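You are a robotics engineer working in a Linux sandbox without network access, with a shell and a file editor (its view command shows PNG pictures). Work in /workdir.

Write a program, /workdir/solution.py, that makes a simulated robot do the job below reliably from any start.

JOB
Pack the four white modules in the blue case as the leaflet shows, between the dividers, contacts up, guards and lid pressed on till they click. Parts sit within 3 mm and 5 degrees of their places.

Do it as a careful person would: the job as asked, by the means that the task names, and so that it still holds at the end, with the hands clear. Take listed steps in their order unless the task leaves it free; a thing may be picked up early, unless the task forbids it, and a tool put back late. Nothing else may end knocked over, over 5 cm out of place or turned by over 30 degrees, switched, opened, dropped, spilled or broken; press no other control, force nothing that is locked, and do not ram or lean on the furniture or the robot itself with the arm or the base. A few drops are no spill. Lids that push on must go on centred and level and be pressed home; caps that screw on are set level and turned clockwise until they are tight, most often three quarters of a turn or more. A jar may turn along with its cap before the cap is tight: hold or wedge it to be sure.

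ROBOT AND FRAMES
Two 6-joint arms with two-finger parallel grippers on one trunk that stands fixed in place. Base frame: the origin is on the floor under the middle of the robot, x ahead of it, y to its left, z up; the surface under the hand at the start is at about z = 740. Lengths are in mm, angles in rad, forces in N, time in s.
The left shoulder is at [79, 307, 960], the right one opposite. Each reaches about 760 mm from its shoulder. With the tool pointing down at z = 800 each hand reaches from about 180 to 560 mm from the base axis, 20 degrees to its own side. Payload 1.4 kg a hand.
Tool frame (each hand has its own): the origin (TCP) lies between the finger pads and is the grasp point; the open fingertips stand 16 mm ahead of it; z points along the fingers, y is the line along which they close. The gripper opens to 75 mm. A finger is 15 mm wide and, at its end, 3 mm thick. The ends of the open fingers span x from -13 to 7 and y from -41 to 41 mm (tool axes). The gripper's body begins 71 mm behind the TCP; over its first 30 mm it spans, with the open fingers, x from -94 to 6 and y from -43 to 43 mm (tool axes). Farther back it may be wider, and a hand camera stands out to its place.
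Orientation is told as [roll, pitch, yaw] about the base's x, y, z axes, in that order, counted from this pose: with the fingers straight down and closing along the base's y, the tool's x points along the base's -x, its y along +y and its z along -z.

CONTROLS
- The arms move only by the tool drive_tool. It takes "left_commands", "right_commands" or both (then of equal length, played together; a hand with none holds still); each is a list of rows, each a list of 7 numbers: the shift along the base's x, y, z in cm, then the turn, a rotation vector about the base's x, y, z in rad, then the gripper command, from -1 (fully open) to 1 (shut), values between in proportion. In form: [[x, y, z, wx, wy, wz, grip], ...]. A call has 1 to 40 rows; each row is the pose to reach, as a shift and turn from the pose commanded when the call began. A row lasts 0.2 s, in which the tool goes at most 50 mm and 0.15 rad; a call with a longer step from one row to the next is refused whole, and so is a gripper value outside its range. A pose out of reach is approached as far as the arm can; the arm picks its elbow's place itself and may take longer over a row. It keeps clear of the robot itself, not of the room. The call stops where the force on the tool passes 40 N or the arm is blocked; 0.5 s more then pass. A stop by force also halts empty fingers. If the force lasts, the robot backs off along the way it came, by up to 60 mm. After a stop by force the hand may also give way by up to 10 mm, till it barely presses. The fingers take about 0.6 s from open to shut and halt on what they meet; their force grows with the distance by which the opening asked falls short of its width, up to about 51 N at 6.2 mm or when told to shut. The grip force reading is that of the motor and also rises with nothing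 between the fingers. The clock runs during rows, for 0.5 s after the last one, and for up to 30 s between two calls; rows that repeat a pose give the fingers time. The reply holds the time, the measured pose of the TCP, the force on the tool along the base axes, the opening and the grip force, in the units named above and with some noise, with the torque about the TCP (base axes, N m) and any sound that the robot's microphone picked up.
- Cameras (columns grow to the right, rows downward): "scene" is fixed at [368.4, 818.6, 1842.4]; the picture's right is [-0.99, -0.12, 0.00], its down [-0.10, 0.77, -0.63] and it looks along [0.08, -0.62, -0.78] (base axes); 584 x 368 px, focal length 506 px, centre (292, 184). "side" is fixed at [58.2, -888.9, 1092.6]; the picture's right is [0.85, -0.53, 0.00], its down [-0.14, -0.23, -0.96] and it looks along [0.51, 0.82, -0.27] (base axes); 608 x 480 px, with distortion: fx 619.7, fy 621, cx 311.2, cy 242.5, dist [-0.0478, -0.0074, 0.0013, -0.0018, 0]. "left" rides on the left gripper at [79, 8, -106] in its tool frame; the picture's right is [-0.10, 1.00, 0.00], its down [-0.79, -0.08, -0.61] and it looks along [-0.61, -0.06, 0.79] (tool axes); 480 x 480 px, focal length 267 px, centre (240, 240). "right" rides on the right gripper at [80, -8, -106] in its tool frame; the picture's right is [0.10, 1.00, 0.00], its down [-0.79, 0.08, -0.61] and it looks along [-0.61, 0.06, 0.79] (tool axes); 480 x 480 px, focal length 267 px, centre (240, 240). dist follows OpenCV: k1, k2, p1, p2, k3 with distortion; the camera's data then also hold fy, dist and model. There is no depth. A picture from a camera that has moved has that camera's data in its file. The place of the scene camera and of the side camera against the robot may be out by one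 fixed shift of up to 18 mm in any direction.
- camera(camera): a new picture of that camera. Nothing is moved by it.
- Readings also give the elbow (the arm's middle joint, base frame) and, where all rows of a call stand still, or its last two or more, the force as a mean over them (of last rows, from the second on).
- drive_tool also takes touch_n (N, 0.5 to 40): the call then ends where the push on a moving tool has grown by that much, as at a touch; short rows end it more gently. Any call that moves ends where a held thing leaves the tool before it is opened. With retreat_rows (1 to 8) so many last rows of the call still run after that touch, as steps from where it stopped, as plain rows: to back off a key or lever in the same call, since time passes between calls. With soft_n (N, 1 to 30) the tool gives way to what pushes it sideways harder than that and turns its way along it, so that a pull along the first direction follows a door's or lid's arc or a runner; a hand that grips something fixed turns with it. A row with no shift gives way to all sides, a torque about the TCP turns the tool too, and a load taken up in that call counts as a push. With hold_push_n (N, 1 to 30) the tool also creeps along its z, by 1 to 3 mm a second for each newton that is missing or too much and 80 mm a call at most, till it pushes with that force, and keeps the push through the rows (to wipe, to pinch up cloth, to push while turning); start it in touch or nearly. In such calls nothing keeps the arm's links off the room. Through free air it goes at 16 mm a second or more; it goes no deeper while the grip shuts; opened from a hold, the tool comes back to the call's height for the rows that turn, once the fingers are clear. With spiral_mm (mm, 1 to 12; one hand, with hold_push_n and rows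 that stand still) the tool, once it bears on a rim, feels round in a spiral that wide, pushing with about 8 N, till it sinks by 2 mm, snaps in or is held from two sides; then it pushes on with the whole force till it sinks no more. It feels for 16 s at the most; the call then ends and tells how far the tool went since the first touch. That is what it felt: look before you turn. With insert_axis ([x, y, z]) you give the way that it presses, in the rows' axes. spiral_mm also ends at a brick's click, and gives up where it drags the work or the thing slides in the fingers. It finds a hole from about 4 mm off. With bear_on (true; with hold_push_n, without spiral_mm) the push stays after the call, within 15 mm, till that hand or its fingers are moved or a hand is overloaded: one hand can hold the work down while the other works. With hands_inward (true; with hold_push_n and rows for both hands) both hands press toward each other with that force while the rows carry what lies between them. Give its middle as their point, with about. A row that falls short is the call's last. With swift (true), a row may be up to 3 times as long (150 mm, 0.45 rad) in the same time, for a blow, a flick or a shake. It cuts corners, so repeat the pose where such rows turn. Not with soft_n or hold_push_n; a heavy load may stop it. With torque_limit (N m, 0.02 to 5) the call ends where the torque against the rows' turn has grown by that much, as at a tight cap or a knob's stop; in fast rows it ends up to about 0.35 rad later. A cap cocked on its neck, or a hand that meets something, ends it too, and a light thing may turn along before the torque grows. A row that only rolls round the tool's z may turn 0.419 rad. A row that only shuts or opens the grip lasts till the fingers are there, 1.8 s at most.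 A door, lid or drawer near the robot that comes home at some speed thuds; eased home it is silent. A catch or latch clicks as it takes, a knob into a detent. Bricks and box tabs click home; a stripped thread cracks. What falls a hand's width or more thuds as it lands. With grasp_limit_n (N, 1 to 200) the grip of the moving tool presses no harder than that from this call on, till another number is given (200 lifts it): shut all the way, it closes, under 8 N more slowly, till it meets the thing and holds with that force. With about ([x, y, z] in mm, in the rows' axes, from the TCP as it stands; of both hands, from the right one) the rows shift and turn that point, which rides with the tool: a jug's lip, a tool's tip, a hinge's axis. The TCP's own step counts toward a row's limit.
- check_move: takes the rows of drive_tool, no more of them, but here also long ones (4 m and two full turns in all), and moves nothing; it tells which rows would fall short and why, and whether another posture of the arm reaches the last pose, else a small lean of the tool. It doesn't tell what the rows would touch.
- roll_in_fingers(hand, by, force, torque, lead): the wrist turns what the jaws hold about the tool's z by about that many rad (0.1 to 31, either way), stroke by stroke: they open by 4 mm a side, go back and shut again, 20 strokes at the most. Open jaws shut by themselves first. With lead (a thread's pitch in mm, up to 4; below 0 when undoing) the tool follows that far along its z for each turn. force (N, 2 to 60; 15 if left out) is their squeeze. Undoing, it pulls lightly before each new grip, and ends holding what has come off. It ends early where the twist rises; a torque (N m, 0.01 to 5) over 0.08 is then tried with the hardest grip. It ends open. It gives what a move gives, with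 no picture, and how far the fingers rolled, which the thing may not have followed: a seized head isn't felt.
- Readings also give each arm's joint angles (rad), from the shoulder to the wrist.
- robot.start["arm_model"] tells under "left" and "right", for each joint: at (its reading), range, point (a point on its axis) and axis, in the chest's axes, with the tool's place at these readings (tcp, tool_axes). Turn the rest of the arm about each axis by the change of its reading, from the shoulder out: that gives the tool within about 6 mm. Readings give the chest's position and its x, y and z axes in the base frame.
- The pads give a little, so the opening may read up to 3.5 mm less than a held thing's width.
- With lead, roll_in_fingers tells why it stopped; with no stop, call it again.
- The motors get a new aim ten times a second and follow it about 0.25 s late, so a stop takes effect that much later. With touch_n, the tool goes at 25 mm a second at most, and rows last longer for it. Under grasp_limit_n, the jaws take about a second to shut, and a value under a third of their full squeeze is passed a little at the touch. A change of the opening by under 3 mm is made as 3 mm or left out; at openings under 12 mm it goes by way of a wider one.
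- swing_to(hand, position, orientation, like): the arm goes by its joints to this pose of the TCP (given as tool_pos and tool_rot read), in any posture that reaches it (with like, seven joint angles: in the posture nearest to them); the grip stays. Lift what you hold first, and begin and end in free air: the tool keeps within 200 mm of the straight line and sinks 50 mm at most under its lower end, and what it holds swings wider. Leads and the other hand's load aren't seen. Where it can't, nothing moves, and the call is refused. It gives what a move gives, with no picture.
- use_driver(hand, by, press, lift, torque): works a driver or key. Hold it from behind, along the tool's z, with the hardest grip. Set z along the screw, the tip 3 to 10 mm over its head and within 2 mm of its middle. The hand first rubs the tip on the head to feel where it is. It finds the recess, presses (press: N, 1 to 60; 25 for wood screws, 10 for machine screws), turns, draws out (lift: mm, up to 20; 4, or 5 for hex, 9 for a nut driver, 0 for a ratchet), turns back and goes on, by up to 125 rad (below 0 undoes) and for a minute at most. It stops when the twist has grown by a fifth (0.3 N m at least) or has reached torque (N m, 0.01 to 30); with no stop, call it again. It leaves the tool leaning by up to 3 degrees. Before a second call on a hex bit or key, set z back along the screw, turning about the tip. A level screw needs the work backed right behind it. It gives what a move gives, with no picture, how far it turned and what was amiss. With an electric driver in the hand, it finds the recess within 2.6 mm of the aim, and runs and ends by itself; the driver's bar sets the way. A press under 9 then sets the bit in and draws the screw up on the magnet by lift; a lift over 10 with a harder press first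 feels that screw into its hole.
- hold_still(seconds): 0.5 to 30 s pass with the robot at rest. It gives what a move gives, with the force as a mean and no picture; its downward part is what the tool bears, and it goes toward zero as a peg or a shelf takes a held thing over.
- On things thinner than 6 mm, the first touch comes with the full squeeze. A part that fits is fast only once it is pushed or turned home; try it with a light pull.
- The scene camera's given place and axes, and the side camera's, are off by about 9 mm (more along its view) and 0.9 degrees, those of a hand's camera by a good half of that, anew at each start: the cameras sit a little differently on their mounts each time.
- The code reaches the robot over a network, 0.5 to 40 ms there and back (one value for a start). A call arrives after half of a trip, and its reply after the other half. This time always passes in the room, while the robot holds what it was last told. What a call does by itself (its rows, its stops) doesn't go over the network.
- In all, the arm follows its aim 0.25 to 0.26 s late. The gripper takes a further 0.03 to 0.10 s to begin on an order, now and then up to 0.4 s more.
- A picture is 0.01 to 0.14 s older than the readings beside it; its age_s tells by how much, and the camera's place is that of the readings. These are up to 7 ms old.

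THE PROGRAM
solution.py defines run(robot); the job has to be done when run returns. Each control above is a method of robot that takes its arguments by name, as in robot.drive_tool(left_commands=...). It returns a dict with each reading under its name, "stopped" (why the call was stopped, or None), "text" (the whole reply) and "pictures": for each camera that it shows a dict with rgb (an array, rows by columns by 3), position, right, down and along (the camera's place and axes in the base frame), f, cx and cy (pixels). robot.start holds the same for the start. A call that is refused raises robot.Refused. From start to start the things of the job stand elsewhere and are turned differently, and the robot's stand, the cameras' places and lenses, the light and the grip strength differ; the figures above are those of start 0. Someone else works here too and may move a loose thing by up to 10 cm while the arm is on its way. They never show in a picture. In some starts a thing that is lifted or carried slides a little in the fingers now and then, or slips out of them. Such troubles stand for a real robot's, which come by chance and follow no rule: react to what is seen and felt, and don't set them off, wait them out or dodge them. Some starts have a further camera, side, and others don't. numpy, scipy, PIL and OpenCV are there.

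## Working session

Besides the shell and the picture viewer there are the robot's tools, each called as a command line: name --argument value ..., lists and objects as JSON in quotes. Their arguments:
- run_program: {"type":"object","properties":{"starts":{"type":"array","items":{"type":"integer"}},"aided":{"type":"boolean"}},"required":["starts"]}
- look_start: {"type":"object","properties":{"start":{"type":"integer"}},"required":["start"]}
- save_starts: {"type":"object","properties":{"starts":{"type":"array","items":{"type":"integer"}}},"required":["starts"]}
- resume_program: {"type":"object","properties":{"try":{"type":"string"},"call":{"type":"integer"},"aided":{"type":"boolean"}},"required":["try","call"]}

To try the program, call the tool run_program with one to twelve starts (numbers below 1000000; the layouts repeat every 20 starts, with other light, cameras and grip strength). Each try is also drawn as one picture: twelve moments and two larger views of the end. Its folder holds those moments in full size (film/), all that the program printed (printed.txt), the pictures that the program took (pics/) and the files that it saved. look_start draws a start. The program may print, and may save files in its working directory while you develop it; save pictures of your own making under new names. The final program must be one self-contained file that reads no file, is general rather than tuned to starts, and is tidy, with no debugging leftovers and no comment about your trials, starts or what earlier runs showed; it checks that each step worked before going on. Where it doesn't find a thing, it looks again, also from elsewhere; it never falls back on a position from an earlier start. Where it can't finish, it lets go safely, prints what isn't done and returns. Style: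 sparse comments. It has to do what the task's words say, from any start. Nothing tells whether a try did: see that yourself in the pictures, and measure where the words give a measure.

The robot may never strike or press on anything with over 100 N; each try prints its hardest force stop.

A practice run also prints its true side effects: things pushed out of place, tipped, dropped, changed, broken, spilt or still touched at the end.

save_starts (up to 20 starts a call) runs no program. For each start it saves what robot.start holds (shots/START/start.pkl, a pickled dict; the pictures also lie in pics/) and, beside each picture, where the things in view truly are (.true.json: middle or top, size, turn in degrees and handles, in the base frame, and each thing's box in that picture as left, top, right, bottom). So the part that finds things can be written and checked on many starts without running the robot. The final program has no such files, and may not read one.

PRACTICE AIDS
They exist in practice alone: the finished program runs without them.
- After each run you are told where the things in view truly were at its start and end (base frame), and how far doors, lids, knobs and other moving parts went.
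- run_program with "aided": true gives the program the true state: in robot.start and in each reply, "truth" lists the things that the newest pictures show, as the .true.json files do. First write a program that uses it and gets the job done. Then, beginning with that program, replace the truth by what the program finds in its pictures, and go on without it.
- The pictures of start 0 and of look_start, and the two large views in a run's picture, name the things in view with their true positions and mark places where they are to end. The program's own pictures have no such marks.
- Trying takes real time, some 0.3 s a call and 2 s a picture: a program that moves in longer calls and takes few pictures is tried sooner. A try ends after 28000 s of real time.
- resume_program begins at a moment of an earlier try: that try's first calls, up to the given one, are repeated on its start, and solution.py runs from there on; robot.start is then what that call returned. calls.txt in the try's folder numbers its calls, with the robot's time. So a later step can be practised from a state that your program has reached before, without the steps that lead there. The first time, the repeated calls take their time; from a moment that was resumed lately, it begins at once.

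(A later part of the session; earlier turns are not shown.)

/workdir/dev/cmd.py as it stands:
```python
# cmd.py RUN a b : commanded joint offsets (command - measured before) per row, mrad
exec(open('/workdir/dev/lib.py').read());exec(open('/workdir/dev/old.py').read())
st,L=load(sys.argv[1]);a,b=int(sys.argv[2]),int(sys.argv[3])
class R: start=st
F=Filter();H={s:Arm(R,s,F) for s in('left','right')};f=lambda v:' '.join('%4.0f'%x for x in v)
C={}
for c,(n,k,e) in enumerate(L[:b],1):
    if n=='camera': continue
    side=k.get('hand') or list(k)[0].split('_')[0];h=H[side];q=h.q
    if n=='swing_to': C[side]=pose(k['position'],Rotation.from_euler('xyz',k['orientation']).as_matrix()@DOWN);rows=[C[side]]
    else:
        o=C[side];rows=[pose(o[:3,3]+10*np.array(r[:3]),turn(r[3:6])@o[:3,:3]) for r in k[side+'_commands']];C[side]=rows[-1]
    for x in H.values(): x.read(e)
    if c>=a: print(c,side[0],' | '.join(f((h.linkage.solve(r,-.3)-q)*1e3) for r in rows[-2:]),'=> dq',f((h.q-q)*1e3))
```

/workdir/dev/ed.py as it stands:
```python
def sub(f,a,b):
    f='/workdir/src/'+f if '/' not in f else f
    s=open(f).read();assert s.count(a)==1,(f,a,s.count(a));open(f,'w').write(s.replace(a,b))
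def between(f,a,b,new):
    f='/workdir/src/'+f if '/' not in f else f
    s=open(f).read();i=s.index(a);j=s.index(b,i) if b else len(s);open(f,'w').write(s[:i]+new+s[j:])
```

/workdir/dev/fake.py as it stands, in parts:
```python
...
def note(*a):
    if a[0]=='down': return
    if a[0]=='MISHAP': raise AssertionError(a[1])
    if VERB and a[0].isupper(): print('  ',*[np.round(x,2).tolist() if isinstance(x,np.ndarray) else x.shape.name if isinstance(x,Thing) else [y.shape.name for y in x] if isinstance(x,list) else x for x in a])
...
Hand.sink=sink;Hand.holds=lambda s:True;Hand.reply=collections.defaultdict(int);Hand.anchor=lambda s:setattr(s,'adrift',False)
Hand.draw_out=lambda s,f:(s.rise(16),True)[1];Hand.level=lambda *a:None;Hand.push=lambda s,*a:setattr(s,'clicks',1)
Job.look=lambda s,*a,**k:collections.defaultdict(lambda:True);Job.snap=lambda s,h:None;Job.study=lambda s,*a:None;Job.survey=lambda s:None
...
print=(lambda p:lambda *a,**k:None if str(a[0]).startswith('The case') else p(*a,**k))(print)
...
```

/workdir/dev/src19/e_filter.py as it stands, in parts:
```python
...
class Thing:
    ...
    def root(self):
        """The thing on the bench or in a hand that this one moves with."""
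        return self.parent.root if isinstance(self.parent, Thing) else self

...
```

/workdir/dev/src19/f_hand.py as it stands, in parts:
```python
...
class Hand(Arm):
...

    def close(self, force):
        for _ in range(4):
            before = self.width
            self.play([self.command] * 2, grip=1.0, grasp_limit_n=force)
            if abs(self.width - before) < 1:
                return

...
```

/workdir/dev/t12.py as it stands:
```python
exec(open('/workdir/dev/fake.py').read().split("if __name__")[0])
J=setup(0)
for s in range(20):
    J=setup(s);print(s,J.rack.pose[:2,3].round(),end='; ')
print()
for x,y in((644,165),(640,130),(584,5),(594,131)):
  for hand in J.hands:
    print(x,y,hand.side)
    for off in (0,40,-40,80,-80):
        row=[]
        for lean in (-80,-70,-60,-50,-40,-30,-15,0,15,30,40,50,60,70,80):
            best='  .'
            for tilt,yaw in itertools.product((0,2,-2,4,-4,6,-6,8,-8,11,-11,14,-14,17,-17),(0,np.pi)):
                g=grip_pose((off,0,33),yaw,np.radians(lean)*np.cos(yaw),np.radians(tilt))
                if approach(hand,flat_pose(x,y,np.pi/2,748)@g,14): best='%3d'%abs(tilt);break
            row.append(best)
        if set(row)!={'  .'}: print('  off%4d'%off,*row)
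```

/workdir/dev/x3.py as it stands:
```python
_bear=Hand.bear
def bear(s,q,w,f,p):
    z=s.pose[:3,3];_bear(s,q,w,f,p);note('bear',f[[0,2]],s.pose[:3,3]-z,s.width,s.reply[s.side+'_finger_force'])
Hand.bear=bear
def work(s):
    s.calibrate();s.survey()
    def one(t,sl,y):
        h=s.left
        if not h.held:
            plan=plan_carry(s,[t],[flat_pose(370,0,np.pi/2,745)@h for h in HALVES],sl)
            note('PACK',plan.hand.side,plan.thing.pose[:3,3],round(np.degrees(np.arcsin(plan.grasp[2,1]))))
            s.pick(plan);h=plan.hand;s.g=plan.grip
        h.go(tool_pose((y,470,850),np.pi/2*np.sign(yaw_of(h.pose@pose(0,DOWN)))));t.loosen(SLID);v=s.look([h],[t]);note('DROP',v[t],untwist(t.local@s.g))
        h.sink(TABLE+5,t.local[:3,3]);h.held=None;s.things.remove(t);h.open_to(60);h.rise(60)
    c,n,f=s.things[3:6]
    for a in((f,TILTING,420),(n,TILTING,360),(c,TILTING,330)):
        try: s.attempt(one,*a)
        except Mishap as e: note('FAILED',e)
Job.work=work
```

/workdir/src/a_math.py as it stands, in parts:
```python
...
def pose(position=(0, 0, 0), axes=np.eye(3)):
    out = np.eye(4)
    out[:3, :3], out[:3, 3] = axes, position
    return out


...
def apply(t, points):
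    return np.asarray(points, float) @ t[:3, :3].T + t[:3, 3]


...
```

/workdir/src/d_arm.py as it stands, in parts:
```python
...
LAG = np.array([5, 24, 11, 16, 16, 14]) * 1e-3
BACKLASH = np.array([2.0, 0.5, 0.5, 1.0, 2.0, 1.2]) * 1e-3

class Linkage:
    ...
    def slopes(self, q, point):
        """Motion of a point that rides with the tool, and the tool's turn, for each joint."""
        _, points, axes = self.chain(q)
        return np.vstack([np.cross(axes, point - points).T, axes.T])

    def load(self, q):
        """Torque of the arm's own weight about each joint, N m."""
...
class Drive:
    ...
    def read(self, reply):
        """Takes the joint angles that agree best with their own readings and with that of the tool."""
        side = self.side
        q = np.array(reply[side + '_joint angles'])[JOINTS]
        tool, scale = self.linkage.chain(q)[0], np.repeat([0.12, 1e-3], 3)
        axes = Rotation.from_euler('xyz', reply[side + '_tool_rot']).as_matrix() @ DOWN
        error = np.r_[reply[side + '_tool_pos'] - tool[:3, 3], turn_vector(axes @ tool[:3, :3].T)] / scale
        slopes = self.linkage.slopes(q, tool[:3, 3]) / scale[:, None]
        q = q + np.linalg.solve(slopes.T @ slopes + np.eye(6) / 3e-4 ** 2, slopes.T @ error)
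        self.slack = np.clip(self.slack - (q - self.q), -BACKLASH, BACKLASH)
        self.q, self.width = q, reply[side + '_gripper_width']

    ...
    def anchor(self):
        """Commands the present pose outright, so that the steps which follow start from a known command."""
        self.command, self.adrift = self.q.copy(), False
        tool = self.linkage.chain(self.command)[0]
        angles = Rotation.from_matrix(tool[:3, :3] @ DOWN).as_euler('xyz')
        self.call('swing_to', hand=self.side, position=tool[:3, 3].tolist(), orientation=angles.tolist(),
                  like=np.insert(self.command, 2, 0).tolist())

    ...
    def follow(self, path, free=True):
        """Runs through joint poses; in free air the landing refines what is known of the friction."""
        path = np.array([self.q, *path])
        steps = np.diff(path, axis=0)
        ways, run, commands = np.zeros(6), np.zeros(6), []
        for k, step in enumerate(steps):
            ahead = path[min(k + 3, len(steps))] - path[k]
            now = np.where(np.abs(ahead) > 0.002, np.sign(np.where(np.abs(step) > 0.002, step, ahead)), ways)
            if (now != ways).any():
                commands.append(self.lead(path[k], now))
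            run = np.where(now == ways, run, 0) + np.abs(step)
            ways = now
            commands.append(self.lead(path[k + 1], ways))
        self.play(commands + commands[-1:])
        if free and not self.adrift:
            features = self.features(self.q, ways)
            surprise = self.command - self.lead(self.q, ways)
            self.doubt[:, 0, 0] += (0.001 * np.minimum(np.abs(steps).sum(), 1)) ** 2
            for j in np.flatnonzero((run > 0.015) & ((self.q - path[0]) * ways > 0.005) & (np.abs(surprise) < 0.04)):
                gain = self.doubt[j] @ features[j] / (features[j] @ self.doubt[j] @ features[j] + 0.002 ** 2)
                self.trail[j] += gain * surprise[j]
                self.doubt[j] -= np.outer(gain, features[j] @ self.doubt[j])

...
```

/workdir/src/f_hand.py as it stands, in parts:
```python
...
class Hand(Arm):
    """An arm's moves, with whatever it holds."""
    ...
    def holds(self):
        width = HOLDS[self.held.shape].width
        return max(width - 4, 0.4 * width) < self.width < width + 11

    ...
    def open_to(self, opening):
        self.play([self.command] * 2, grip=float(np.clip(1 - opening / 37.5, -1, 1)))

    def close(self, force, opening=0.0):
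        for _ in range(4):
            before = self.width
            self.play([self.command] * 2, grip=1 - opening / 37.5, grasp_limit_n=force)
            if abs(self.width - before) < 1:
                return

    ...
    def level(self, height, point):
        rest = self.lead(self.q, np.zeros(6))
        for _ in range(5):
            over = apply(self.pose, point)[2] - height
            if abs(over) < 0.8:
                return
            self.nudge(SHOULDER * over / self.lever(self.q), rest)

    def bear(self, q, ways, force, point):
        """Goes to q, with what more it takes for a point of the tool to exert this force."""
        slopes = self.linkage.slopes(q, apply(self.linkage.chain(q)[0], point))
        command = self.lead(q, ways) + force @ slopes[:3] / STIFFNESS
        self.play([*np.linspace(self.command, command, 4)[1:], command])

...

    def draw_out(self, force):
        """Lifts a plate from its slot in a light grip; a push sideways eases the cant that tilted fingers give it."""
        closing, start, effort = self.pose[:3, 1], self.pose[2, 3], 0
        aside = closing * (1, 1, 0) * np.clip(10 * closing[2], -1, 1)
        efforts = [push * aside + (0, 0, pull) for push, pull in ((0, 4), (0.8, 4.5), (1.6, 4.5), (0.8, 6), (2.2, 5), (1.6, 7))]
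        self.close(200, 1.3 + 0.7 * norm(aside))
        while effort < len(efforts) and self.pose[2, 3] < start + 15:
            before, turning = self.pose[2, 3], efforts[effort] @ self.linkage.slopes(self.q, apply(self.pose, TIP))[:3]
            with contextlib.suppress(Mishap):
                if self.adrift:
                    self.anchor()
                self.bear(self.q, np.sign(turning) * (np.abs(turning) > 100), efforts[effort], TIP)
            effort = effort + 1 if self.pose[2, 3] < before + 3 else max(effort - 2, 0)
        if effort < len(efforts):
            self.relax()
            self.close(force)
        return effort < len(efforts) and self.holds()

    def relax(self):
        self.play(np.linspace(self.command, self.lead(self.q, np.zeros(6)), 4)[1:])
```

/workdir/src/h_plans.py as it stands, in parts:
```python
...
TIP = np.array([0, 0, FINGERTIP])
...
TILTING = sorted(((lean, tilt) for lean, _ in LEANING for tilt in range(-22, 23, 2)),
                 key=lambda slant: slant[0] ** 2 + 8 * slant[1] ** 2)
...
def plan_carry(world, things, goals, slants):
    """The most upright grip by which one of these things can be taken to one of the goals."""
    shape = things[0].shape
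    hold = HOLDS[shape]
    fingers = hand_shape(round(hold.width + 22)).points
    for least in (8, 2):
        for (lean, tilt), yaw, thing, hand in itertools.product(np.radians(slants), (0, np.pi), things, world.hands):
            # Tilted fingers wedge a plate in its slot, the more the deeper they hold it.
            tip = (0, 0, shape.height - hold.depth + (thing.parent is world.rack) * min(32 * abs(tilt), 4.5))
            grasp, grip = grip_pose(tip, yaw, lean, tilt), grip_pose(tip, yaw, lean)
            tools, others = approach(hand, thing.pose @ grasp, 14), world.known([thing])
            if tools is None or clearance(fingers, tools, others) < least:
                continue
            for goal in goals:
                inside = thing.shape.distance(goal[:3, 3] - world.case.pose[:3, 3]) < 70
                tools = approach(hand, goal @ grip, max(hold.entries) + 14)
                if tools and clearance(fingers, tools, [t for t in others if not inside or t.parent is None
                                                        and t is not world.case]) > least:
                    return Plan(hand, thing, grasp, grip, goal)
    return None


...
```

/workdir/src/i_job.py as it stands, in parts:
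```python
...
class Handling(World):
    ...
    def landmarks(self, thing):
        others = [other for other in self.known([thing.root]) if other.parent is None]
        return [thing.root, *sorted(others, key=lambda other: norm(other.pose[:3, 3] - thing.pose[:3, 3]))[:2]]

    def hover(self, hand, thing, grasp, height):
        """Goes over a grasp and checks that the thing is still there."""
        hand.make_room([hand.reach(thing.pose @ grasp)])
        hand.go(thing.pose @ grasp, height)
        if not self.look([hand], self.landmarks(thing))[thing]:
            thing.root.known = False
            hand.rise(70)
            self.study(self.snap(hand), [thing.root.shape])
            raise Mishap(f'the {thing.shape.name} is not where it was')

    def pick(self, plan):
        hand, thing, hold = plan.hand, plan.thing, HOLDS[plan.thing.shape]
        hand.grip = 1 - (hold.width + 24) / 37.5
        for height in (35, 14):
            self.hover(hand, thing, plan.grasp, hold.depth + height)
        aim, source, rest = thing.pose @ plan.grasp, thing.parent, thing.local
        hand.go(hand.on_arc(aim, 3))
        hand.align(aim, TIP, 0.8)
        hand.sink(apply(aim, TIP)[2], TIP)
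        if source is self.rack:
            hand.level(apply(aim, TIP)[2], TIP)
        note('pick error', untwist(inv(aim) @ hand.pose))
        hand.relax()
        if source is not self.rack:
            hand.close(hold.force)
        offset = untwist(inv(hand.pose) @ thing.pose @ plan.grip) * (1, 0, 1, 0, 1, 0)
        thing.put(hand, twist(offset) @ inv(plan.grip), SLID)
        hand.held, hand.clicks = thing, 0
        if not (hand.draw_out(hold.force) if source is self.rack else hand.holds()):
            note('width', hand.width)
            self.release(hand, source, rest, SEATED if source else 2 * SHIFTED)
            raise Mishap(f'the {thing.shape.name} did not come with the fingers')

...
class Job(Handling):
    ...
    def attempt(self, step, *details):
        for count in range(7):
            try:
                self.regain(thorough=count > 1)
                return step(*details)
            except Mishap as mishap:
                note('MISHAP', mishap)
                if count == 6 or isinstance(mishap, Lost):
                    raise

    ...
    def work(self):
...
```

run_program --starts '[85,96,99,98]' --aided true

```text
start 85: the program ran to its end; ended at 212 s after 127 calls; force stops 0; side effects: none; picture: runs/024_start85/film.png
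truly, at the start (base frame, mm): transit case middle [573.0, -143.0, 764.0], turned 50.0 degrees; long divider middle [595.0, 130.0, 771.0], turned -90.0 degrees; long divider middle [640.0, 130.0, 771.0], turned -90.0 degrees; cross divider middle [550.0, 130.0, 771.0], turned -90.0 degrees; white module middle [392.0, -251.0, 772.0], turned 9.0 degrees; white module middle [441.0, -363.0, 772.0], turned -22.0 degrees; white module middle [465.0, -458.0, 772.0], turned 17.0 degrees; white module middle [494.0, -569.0, 772.0], turned 11.0 degrees; contact guard middle [361.0, -108.0, 746.0], turned -1.0 degrees; contact guard middle [536.0, 31.0, 746.0], turned -8.0 degrees; contact guard middle [363.0, 141.0, 746.0], turned 21.0 degrees; contact guard middle [445.0, 167.0, 746.0], turned -46.0 degrees; case lid middle [604.0, -395.0, 773.0], turned -91.0 degrees
truly, at the end (base frame, mm): transit case middle [573.0, -143.0, 764.0], turned 50.0 degrees; long divider middle [360.0, 448.0, 741.0], turned -86.0 degrees; long divider middle [435.0, 470.0, 741.0], turned -91.0 degrees; cross divider middle [324.0, 449.0, 743.0], turned -87.0 degrees; white module middle [392.0, -251.0, 772.0], turned 9.0 degrees; white module middle [441.0, -363.0, 772.0], turned -22.0 degrees; white module middle [465.0, -458.0, 772.0], turned 17.0 degrees; white module middle [494.0, -569.0, 772.0], turned 11.0 degrees; contact guard middle [361.0, -108.0, 746.0], turned -1.0 degrees; contact guard middle [536.0, 31.0, 746.0], turned -8.0 degrees; contact guard middle [363.0, 141.0, 746.0], turned 21.0 degrees; contact guard middle [445.0, 167.0, 746.0], turned -46.0 degrees; case lid middle [604.0, -395.0, 773.0], turned -91.0 degrees

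start 96: the program ran to its end; ended at 482 s after 244 calls; force stops 0; side effects: none; picture: runs/024_start96/film.png
truly, at the start (base frame, mm): transit case middle [532.0, -99.0, 764.0], turned -90.0 degrees; long divider middle [595.0, 180.0, 771.0], turned -90.0 degrees; long divider middle [640.0, 180.0, 771.0], turned -90.0 degrees; cross divider middle [550.0, 180.0, 771.0], turned -90.0 degrees; white module middle [543.0, -248.0, 772.0], turned 3.0 degrees; white module middle [429.0, -293.0, 772.0], turned -8.0 degrees; white module middle [460.0, -396.0, 772.0], turned -6.0 degrees; white module middle [429.0, -485.0, 772.0], turned 124.0 degrees; contact guard middle [387.0, -2.0, 746.0], turned -29.0 degrees; contact guard middle [356.0, 134.0, 746.0], turned -38.0 degrees; contact guard middle [347.0, 209.0, 746.0], turned -2.0 degrees; contact guard middle [461.0, 195.0, 746.0], turned 35.0 degrees; case lid middle [700.0, -373.0, 773.0], turned -94.0 degrees
truly, at the end (base frame, mm): transit case middle [532.0, -99.0, 764.0], turned -90.0 degrees; long divider middle [373.0, 475.0, 741.0], turned -87.0 degrees; long divider middle [693.0, 178.0, 741.0], turned -86.0 degrees; cross divider middle [331.0, 478.0, 743.0], turned -80.0 degrees; white module middle [543.0, -248.0, 772.0], turned 3.0 degrees; white module middle [429.0, -293.0, 772.0], turned -8.0 degrees; white module middle [460.0, -396.0, 772.0], turned -6.0 degrees; white module middle [429.0, -485.0, 772.0], turned 124.0 degrees; contact guard middle [387.0, -2.0, 746.0], turned -29.0 degrees; contact guard middle [356.0, 134.0, 746.0], turned -38.0 degrees; contact guard middle [347.0, 209.0, 746.0], turned -2.0 degrees; contact guard middle [461.0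, 195.0, 746.0], turned 35.0 degrees; case lid middle [700.0, -373.0, 773.0], turned -94.0 degrees

start 99: the program ran to its end; ended at 431 s after 243 calls; force stops 0; side effects: wp cross on the floor; picture: runs/024_start99/film.png
truly, at the start (base frame, mm): transit case middle [540.0, -85.0, 764.0], turned -83.0 degrees; long divider middle [595.0, 180.0, 771.0], turned -90.0 degrees; long divider middle [640.0, 180.0, 771.0], turned -90.0 degrees; cross divider middle [550.0, 180.0, 771.0], turned -90.0 degrees; white module middle [420.0, -258.0, 772.0], turned -33.0 degrees; white module middle [497.0, -340.0, 772.0], turned -1.0 degrees; white module middle [479.0, -414.0, 772.0], turned -10.0 degrees; white module middle [529.0, -493.0, 772.0], turned 14.0 degrees; contact guard middle [385.0, -18.0, 746.0], turned 11.0 degrees; contact guard middle [412.0, 93.0, 746.0], turned 15.0 degrees; contact guard middle [407.0, 230.0, 746.0], turned 7.0 degrees; contact guard middle [461.0, 299.0, 746.0], turned 8.0 degrees; case lid middle [673.0, -381.0, 773.0], turned -80.0 degrees
truly, at the end (base frame, mm): transit case middle [540.0, -85.0, 764.0], turned -83.0 degrees; long divider middle [343.0, 453.0, 741.0], turned -91.0 degrees; long divider middle [639.0, 179.0, 771.0], turned -90.0 degrees; cross divider middle [454.0, 236.0, 1.0], turned 115.0 degrees; white module middle [420.0, -258.0, 772.0], turned -33.0 degrees; white module middle [497.0, -340.0, 772.0], turned -1.0 degrees; white module middle [479.0, -414.0, 772.0], turned -10.0 degrees; white module middle [529.0, -493.0, 772.0], turned 14.0 degrees; contact guard middle [385.0, -18.0, 746.0], turned 11.0 degrees; contact guard middle [412.0, 93.0, 746.0],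 turned 15.0 degrees; contact guard middle [407.0, 230.0, 746.0], turned 7.0 degrees; contact guard middle [461.0, 299.0, 746.0], turned 8.0 degrees; case lid middle [673.0, -381.0, 773.0], turned -80.0 degrees

start 98: the program ran to its end; ended at 264 s after 150 calls; force stops 0; side effects: none; picture: runs/024_start98/film.png
truly, at the start (base frame, mm): transit case middle [581.0, -82.0, 764.0], turned -161.0 degrees; long divider middle [595.0, 180.0, 771.0], turned -90.0 degrees; long divider middle [640.0, 180.0, 771.0], turned -90.0 degrees; cross divider middle [550.0, 180.0, 771.0], turned -90.0 degrees; white module middle [387.0, -217.0, 772.0], turned -2.0 degrees; white module middle [385.0, -335.0, 772.0], turned -35.0 degrees; white module middle [433.0, -415.0, 772.0], turned -7.0 degrees; white module middle [393.0, -494.0, 772.0], turned -24.0 degrees; contact guard middle [399.0, -44.0, 746.0], turned -34.0 degrees; contact guard middle [381.0, 33.0, 746.0], turned 26.0 degrees; contact guard middle [387.0, 149.0, 746.0], turned -4.0 degrees; contact guard middle [462.0, 285.0, 746.0], turned 168.0 degrees; case lid middle [624.0, -341.0, 773.0], turned -97.0 degrees
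truly, at the end (base frame, mm): transit case middle [581.0, -82.0, 764.0], turned -161.0 degrees; long divider middle [353.0, 463.0, 741.0], turned -90.0 degrees; long divider middle [413.0, 465.0, 741.0], turned -89.0 degrees; cross divider middle [329.0, 466.0, 744.0], turned -77.0 degrees; white module middle [387.0, -217.0, 772.0], turned -2.0 degrees; white module middle [385.0, -335.0, 772.0], turned -35.0 degrees; white module middle [433.0, -415.0, 772.0], turned -7.0 degrees; white module middle [393.0, -494.0, 772.0], turned -24.0 degrees; contact guard middle [399.0, -44.0, 746.0], turned -34.0 degrees; contact guard middle [381.0, 33.0, 746.0], turned 26.0 degrees; contact guard middle [387.0, 149.0, 746.0], turned -4.0 degrees; contact guard middle [462.0, 285.0, 746.0], turned 168.0 degrees; case lid middle [624.0, -341.0, 773.0], turned -97.0 degrees
```

```bash
cd /workdir; for r in runs/024_*; do echo == $r; grep -E "PACK|pick error|bear|STOPPED|DROP|width|MISHAP|FAILED|Error" $r/notes.txt | cut -c1-100; done
```

```text
== runs/024_start85
22 PACK left [642.02 129.62 748.44] -16
37 pick error [ 0.26 -1.22 -1.78  0.01  0.   -0.  ]
41 bear [0. 4.] [ 0.3  -0.52  1.53] 4.20 13.50
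42 bear [0.77 4.5 ] [0.28 0.14 1.09] 4.00 14.10
43 bear [1.54 4.5 ] [ 0.68 -1.85  3.77] 4.00 12.50
44 bear [0. 4.] [-0.85 -4.41  5.5 ] 3.80 11.70
45 bear [0. 4.] [ 0.06 -4.13  7.97] 3.60 11.60
50 DROP True [ 2.97 -0.11 -1.22  0.   -0.03  0.01]
60 PACK left [597.81 128.5  748.29] -8
70 pick error [ 0.2   0.28 -0.2   0.    0.   -0.  ]
74 bear [0. 4.] [ 0.41 -0.61  1.77] 2.30 54.90
75 bear [0.79 4.5 ] [ 0.16 -0.02  0.22] 2.30 54.80
76 bear [1.59 4.5 ] [0.12 0.42 0.42] 2.30 54.60
77 bear [0.79 6.  ] [ 0.29 -0.21  0.39] 2.30 55.20
78 bear [2.18 5.  ] [-0.28 -2.61  7.32] 2.10 55.10
79 STOPPED stopped in row 4 (left hand): the held thing left the tool; the commanded pose is now the
81 bear [0. 4.] [10.31 -5.74 14.96] 2.10 55.60
86 DROP True [-0.27 -0.48  0.13 -0.01  0.    0.  ]
98 PACK left [551.21 129.34 749.03] 0
106 pick error [-0.22  0.33 -0.14 -0.    0.    0.  ]
110 bear [0. 4.] [ 0.8  -3.76  4.33] 2.10 55.20
111 bear [0. 4.] [ 0.89 -3.46  7.81] 2.10 54.50
112 bear [0. 4.] [ 1.52 -4.44  8.19] 2.10 55.40
117 DROP True [ 0.6  -0.14  0.05 -0.    0.    0.  ]
== runs/024_start96
20 PACK left [640.38 168.84 748.17] -16
37 pick error [-0.64  1.35  0.43 -0.   -0.    0.  ]
41 bear [0. 4.] [ 2.49 -0.41  2.35] 4.30 21.40
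42 bear [0.77 4.5 ] [-0.04  0.   -0.06] 4.30 22.00
43 bear [1.54 4.5 ] [0.48 0.32 0.33] 4.30 21.50
44 bear [0.77 6.  ] [ 0.01 -0.01  0.11] 4.30 21.70
45 bear [2.12 5.  ] [0.78 0.3  0.55] 4.30 21.20
46 STOPPED stopped in row 4 (left hand): the held thing left the tool; the commanded pose is now the
49 width 0.00
52 MISHAP the long divider did not come with the fingers
56 PACK left [643.12 164.79 748.22] -16
60 MISHAP the long divider is not where it was
82 PACK left [643.36 164.05 748.04] -16
86 MISHAP the long divider is not where it was
92 PACK left [643.41 164.19 747.84] -16
96 MISHAP the long divider is not where it was
118 PACK left [643.35 163.56 747.85] -16
122 MISHAP the long divider is not where it was
136 PACK left [641.85 163.5  748.13] -16
140 MISHAP the long divider is not where it was
146 PACK left [643.42 162.76 747.58] -16
150 MISHAP the long divider is not where it was
150 FAILED the long divider is not where it was
154 PACK left [598.09 163.98 747.14] -6
164 pick error [ 0.05 -0.86 -0.13  0.   -0.    0.  ]
168 bear [0. 4.] [ 0.8  -0.37  1.11] 2.20 51.80
169 bear [0.79 4.5 ] [-0.07  0.    0.43] 2.20 52.30
170 bear [1.58 4.5 ] [1.11 0.01 0.43] 2.20 52.30
171 bear [0.79 6.  ] [-0.44  0.06 -0.2 ] 2.20 52.00
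172 bear [2.18 5.  ] [0.06 0.03 0.17] 2.20 52.40
173 STOPPED stopped in row 4 (left hand): the held thing left the tool; the commanded pose is now th
173 width 2.20
176 MISHAP the long divider did not come with the fingers
180 PACK left [596.18 163.94 747.78] -6
182 MISHAP the left arm cannot reach its aim
184 PACK left [596.54 163.16 749.04] -10
197 pick error [-0.14  1.94 -1.62 -0.   -0.    0.  ]
201 bear [0. 4.] [ 0.68 -0.14  1.  ] 2.20 52.00
202 bear [0.8 4.5] [0.15 0.13 0.23] 2.20 51.50
203 bear [1.59 4.5 ] [ 0.06 -1.56 12.81] 2.20 51.90
204 STOPPED stopped in row 3 (left hand): the held thing left the tool; the commanded pose is now th
209 DROP True [ 0.61  0.42  2.23  0.   -0.   -0.  ]
216 PACK left [550.92 164.36 748.53] 0
224 pick error [ 0.08  0.01 -0.03  0.   -0.01  0.  ]
228 bear [0. 4.] [ 1.73 -1.39  7.4 ] 2.20 52.00
229 bear [0. 4.] [ 2.23 -2.26 11.69] 2.20 52.30
234 DROP True [ 1.39  0.53  0.53  0.   -0.02 -0.  ]
== runs/024_start98
24 PACK left [644.39 170.88 748.38] -16
36 pick error [-0.42  2.66 -0.65 -0.01 -0.    0.  ]
40 bear [0. 4.] [ 1.98 -0.32  2.21] 4.30 22.50
41 bear [0.77 4.5 ] [ 0.39 -0.06  0.07] 4.30 22.80
42 bear [1.54 4.5 ] [0.52 0.02 0.58] 4.30 23.30
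43 bear [0.77 6.  ] [ 0.51 -0.08  0.08] 4.30 22.60
44 bear [2.12 5.  ] [-0.13  0.76 -0.32] 4.30 23.00
45 STOPPED stopped in row 4 (left hand): the arm was blocked; the commanded pose is now the measured
45 width 3.90
48 MISHAP the long divider did not come with the fingers
52 PACK left [645.4  168.9  748.36] -16
54 MISHAP the left arm cannot reach its aim
56 PACK left [655.93 169.08 752.95] -20
66 pick error [-0.33 -0.04  0.34 -0.   -0.   -0.  ]
70 bear [0. 4.] [ 0.76 -0.31  1.15] 4.30 18.10
71 bear [0.76 4.5 ] [ 0.72 -0.12  1.14] 4.30 17.90
72 bear [1.52 4.5 ] [ 0.63 -1.99  7.49] 3.90 19.30
73 bear [0. 4.] [-3.13 -1.87  0.28] 3.50 16.20
74 bear [0.76 4.5 ] [ 2.14 -4.13 10.37] 2.70 13.80
78 DROP True [ 0.73  0.39  0.78  0.   -0.01 -0.  ]
88 PACK left [600.53 169.35 748.21] -6
99 pick error [ 0.14 -0.95  0.88  0.    0.    0.  ]
103 bear [0. 4.] [ 0.68 -2.83  4.04] 2.70 7.10
104 bear [0. 4.] [-0.1  -2.98  3.5 ] 2.70 6.60
105 bear [0. 4.] [ 0.14 -3.06  3.78] 2.70 7.10
106 bear [0. 4.] [-0.24 -3.17  2.54] 2.70 6.90
107 bear [0.77 4.5 ] [11.53 -5.7  17.48] 2.70 6.40
112 DROP True [-0.46  0.04 -0.42  0.   -0.   -0.  ]
122 PACK left [555.08 169.71 748.65] 0
128 pick error [ 0.54  0.36  0.15 -0.01  0.01 -0.  ]
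132 bear [0. 4.] [ 0.99 -2.7   3.57] 2.00 54.30
133 bear [0. 4.] [ 0.86 -3.35  4.05] 2.00 54.50
134 bear [0. 4.] [ 0.49 -3.61  5.94] 2.00 54.20
135 bear [0. 4.] [ 0.98 -3.95  5.33] 2.00 53.60
140 DROP True [ 0.01  0.18 -0.51  0.   -0.   -0.  ]
== runs/024_start99
20 PACK left [648.13 171.25 748.47] -16
22 MISHAP the left arm cannot reach its aim
22 PACK left [653.53 164.84 748.5 ] -18
24 MISHAP the left arm cannot reach its aim
26 PACK left [658.69 166.15 748.76] -20
32 MISHAP the long divider is not where it was
38 PACK left [656.42 163.22 748.19] -18
53 pick error [-1.09  5.19  2.6  -0.01 -0.   -0.  ]
57 bear [0. 4.] [ 1.65 -0.69  1.26] 4.20 22.30
58 bear [0.76 4.5 ] [ 0.35 -0.35  0.26] 4.20 21.50
59 bear [1.53 4.5 ] [ 0.56 -0.39 -0.01] 4.20 21.80
60 bear [0.76 6.  ] [ 0.7  -0.41  0.38] 4.20 21.40
61 bear [2.1 5. ] [0.41 0.61 0.13] 4.20 21.80
62 bear [1.53 7.  ] [-0.86 -0.85  1.26] 4.00 21.30
62 width 4.00
65 MISHAP the long divider did not come with the fingers
67 PACK left [657.14 162.88 748.38] -18
73 MISHAP the long divider is not where it was
79 PACK left [657.63 161.63 747.28] -16
83 MISHAP the long divider is not where it was
89 PACK left [657.2  161.88 747.09] -16
105 pick error [-0.74  3.74  2.27 -0.01 -0.    0.  ]
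109 bear [0. 4.] [ 0.76 -0.27  0.82] 4.80 27.10
110 bear [0.76 4.5 ] [ 0.34 -0.4   0.22] 4.80 27.20
111 bear [1.52 4.5 ] [1.58 0.18 0.39] 4.80 26.80
112 bear [0.76 6.  ] [-0.84 -0.06 -0.  ] 4.80 26.80
113 bear [2.09 5.  ] [1.37 0.03 0.4 ] 4.80 26.90
114 bear [1.52 7.  ] [ 0.79 -0.48  0.36] 4.80 26.70
114 width 4.80
117 MISHAP the long divider did not come with the fingers
117 FAILED the long divider did not come with the fingers
117 PACK left [610.14 164.94 748.46] -8
131 pick error [-1.1   1.82  2.36 -0.01  0.   -0.01]
135 bear [0. 4.] [ 1.1  -0.38  0.95] 3.30 8.70
136 bear [0.79 4.5 ] [ 1.13 -0.5   0.48] 3.30 8.50
137 bear [1.58 4.5 ] [-0.15  0.55 -0.04] 3.30 8.80
138 bear [0.79 6.  ] [-0.12 -0.83  0.37] 3.30 8.50
139 bear [2.18 5.  ] [-0.02 -0.86  1.99] 3.30 8.40
140 bear [1.58 7.  ] [ 0.38 -3.65  2.29] 3.30 8.50
140 width 3.30
143 MISHAP the long divider did not come with the fingers
143 PACK left [609.29 164.59 748.42] -8
154 pick error [-0.35 -1.41 -3.03  0.01 -0.    0.  ]
158 bear [0. 4.] [ 5.69 -4.71  8.63] 2.00 0.10
159 bear [0. 4.] [ 7.48 -5.45 12.12] 2.00 0.00
162 width 0.00
165 MISHAP the long divider did not come with the fingers
167 PACK left [611.55 163.74 748.33] -4
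169 MISHAP the left arm cannot reach its aim
171 PACK left [611.22 163.91 748.69] -8
186 pick error [-0.3   1.39  3.36 -0.01  0.   -0.  ]
190 bear [0. 4.] [ 1.27 -0.58  0.88] 3.10 7.80
191 bear [0.79 4.5 ] [-0.01 -1.47  1.51] 3.10 7.50
192 bear [1.59 4.5 ] [-0.87 -1.73  0.87] 3.10 7.30
193 bear [0.79 6.  ] [ 0.29 -4.68  3.15] 2.90 6.70
194 bear [0.79 4.5 ] [-1.19 -2.94  0.76] 2.90 6.30
195 bear [1.59 4.5 ] [ 0.6  -2.27  1.12] 2.90 6.80
196 bear [0.79 6.  ] [ 0.88 -4.79  3.35] 2.90 6.40
197 bear [0.79 4.5 ] [-0.23 -3.79  1.57] 2.90 6.70
198 bear [1.59 4.5 ] [ 0.4  -3.57  2.43] 2.90 6.70
203 DROP True [ 1.11  0.26 -3.81  0.   -0.02 -0.  ]
213 PACK left [565.35 166.19 748.88] 0
220 pick error [ 0.66  0.31 -0.11  0.    0.    0.  ]
224 bear [0. 4.] [ 1.   -4.23  4.18] 2.00 51.50
225 bear [0. 4.] [ 0.53 -3.94  3.67] 2.00 51.80
226 bear [0. 4.] [-0.06 -4.6   3.16] 2.00 51.30
227 bear [0. 4.] [-1.13 -4.08  1.83] 2.00 52.10
228 bear [-0.01  4.5 ] [-0.23 -5.32  2.84] 2.00 52.40
233 DROP True [-0.27  0.05  0.29 -0.   -0.   -0.  ]
```

```bash
cd /workdir; python3 dev/cmd.py 024_start99 121 140 | cut -c1-150; python3 dev/cmd.py 024_start99 222 229 | cut -c1-150; python3 dev/t12.py | tail -n +2 | head -14; python3 - <<'E'
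import pickle
s=pickle.load(open('/workdir/shots/0/start.pkl','rb'));print(s['arm_model']['left']['range'])
E
```

```text
122 l    8   -2  134 -132    2   12 |    8   -2  134 -132    2   12 => dq    2  -19  119 -117   -0    8
123 l   -1   12    7   -3  -23   -2 |   -1   12    7   -3   -5   -2 => dq   -1    3   -7    4   -4   -1
124 l   -1   16    7   -3    1   -2 |   -1   25    7   -3    1   -2 => dq   -0   -1    4   -2    2   -0
125 l   -0   31    3   -0   -1   -2 |   -0   35    3   -0   -1   -2 => dq   -1    7    5   -2    0    0
126 l    1   32   -2    2   -1   -2 |    1   35   -2    2   -1   -2 => dq    0   11   -5    4   -0    0
127 l   -1  -14    7   -3    1   -2 |   -1   11    7   -3    1   -2 => dq   -0   -3    7   -6    0   -0
128 l   -0  -13   -0    3    1   -2 |   -0   10   -0    3    1   -2 => dq   -1   -2   10   -3   -0   -0
129 l    1  -17  -10    6    1   -2 |    1    7  -10    6    1   -2 => dq   -1    3   -7    5    0    0
130 l    1  -22   -3    1    1   -2 |    1    8   -3    1    1   -2 => dq    0    6  -12    6   -0   -0
131 l    1  -30    8   -4    1   -2 |    1    8    8   -4    1   -2 => dq    1   -7   14   -7   -0   -0
132 l   -0   13    3   -1    1   -2 |   -1   12    7   -3    1   -2 => dq   -1    5   -9    6    0   -0
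133 l   -0    8   16   -8    1   -2 |   -0    8   16   -8    1   -2 => dq    0   -1    2   -4   -0   -0
134 l   -0    8   14   -4    1   -2 |   -0    8   14   -4    1   -2 => dq    0    0    0    0    0    0
135 l   -1  -17  -12  -23  -33   -0 |   -1  -17  -12  -23  -33   -0 => dq    2    3   -9    4   -3    1
136 l   -2  -22  -17  -44  -34    3 |   -2  -22  -17  -44  -34    3 => dq   -1    8  -17    7   -2    0
137 l   -7  -23  -19  -64  -33   16 |   -7  -23  -19  -64  -33   16 => dq   -4   -3    5   -4   -2    0
138 l   -2  -32  -22  -49  -43    4 |   -2  -32  -22  -49  -43    4 => dq    0   -0   -1    1   -5   -0
139 l   -8  -28  -23  -80  -35   19 |   -8  -28  -23  -80  -35   19 => dq   -3   -3    3   -2  -16   -0
140 l   -7  -40  -28  -71  -49   17 |   -7  -40  -28  -71  -49   17 => dq   -2    2   -6    0  -29    0
222 l    1   14   -0   -1   -2   -1 |    1   14   -0   -1   -2   -1 => dq   -0    3   -5    3   -0   -0
223 l    1   12    5   -4   -2   -1 |    1   12    5   -4   -2   -1 => dq   -0   -0   -0   -0    0    0
224 l    1  -20  -22    4  -37   -2 |    1  -20  -22    4  -37   -2 => dq   -0    3  -18   10  -24    0
225 l    1  -20  -22    3  -39   -2 |    1  -20  -22    3  -39   -2 => dq    0    4  -17   11  -23   -0
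226 l    1  -20  -22    3  -41   -2 |    1  -20  -22    3  -41   -2 => dq   -0    2  -10    7  -28   -2
227 l    1  -20  -22    3  -43   -2 |    1  -20  -22    3  -43   -2 => dq    0   -4    5   -3  -26    0
228 l    1  -23  -23    3  -48   -2 |    1  -23  -23    3  -48   -2 => dq   -0    0   -4    0  -33   -0
229 l    1    2   -8    0   -7   -1 |    1   15   -2   -1   -2   -1 => dq    1   -3    9   -4    1    0
[[-2.58309, 3.01942], [-1.53589, 2.05949], [0.0, 0.0], [0.03491, 3.05433], [-1.53589, 1.53589], [0.03491, 3.10669], [-2.05949, 2.05949]]Traceback (most recent call last):
  File "/workdir/dev/t12.py", line 5, in <module>
    print()
    ~~~~~^^
  File "<string>", line 33, in <lambda>
IndexError: tuple index out of range
```

```bash
cd /workdir; cat > /tmp/e.py <<'E'
exec(open('/workdir/dev/ed.py').read())
between('f_hand.py','    def draw_out(self','    def relax(self):','''    def pinch(self):
        """Takes a plate lightly, and not so deep that it stands much askew between the fingers."""
        for again in (True, True, True, False):
            self.close(12)
            deep = self.width > 4.6
            if not again or self.squeeze < 17 and not deep:
                return
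            self.open_to(14)
            self.level(apply(self.pose, TIP)[2] + 1.3 * deep, TIP)

    def draw_out(self, force):
        """Lifts a plate from its slot; a push sideways eases the cant that tilted fingers give it."""
        closing, start, effort = self.pose[:3, 1], self.pose[2, 3], 0
        aside = closing * (1, 1, 0) * np.clip(10 * closing[2], -1, 1)
        while self.pose[2, 3] < start + 15:
            if effort == 10 or not self.holds():
                return False
            before, pull = self.pose[2, 3], (0.3 + effort % 5 / 2) * aside + (0, 0, 4 + effort / 4)
            turning = pull @ self.linkage.slopes(self.q, apply(self.pose, TIP))[:3]
            with contextlib.suppress(Mishap):
                if self.adrift or effort == 5:
                    self.anchor()
                self.bear(self.q, np.sign(turning) * (np.abs(turning) > 100), pull, TIP)
            effort = effort + 1 if self.pose[2, 3] < before + 3 else effort - min(effort % 5, 2)
        self.relax()
        self.close(force)
        return True

''')
sub('f_hand.py','''    def close(self, force, opening=0.0):''','''    def close(self, force):''')
sub('f_hand.py','grip=1 - opening / 37.5, grasp','grip=1.0, grasp')
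sub('d_arm.py',"self.q, self.width = q, reply[side + '_gripper_width']","self.q, self.width, self.squeeze = q, reply[side + '_gripper_width'], reply[side + '_finger_force']")
sub('d_arm.py',"        if free and not self.adrift:\n","        if free and not self.adrift and self.q[2] > STRETCHED:\n")
sub('d_arm.py',"BACKLASH = ","STRETCHED = 0.85  # With a straighter elbow the joints stray from what a tool pose asks of them.\nBACKLASH = ")
between('i_job.py','''        if source is not self.rack:
            hand.close''','''        offset = untwist''','''        hand.pinch() if source is self.rack else hand.close(hold.force)
''')
sub('i_job.py',"if not (hand.draw_out(hold.force) if source is self.rack else hand.holds()):","if source is self.rack and not hand.draw_out(hold.force) or not hand.holds():")
sub('i_job.py',"self.landmarks(thing))[thing]:\n            thing.root.known","self.landmarks(thing))[thing.root]:\n            thing.root.known")
sub('i_job.py',"""        for count in range(7):
            try:""","""        for count in range(10):
            try:""")
sub('i_job.py',"count == 6 or","count == 9 or")
sub('h_plans.py','min(32 * abs(tilt), 4.5)','min(32 * abs(tilt), 4.7)')
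sub('/workdir/dev/fake.py','Hand.level=lambda *a:None','Hand.level=Hand.pinch=lambda *a:None')
sub('/workdir/dev/x3.py',',(c,TILTING,330)','')
sub('/workdir/dev/x3.py',"def work(s):","_close=Hand.close\ndef close(s,f):\n    _close(s,f);note('close',f,s.width,s.squeeze)\nHand.close=close\ndef work(s):")
E
python3 /tmp/e.py; python3 dev/build.py x3.py,rec.py; python3 dev/fake.py 0; cat > dev/dr.sh <<'E'
for r in /workdir/runs/$1*; do echo == ${r##*/}; grep -E "PACK|pick error|bear|STOPPED|DROP|width|MISHAP|FAILED|Error|close 12" $r/notes.txt | sed -E 's/pick error \[ *([^ ]+) +([^ ]+) +([^ ]+).*/err \2 \3/; s/bear \[ *([^ ]+) +([^ ]+) *\] \[ *([^ ]+) +[^ ]+ +([^ ]+) *\]/(\1,\2) \3 \4 w/; s/^[0-9]+ //; s/(\.[0-9])[0-9]/\1/g; s/stopped in row . \(left hand\): //; s/; the comm.*//' | tr '\n' ';' | sed 's/PACK/\nPACK/g'; echo; done
E
```

```text
0 ok gap 17 aside 1 drag 2 blind 0 7s lL0/16 lL8/4 mR8/0 gL8/0 gL16/0
```

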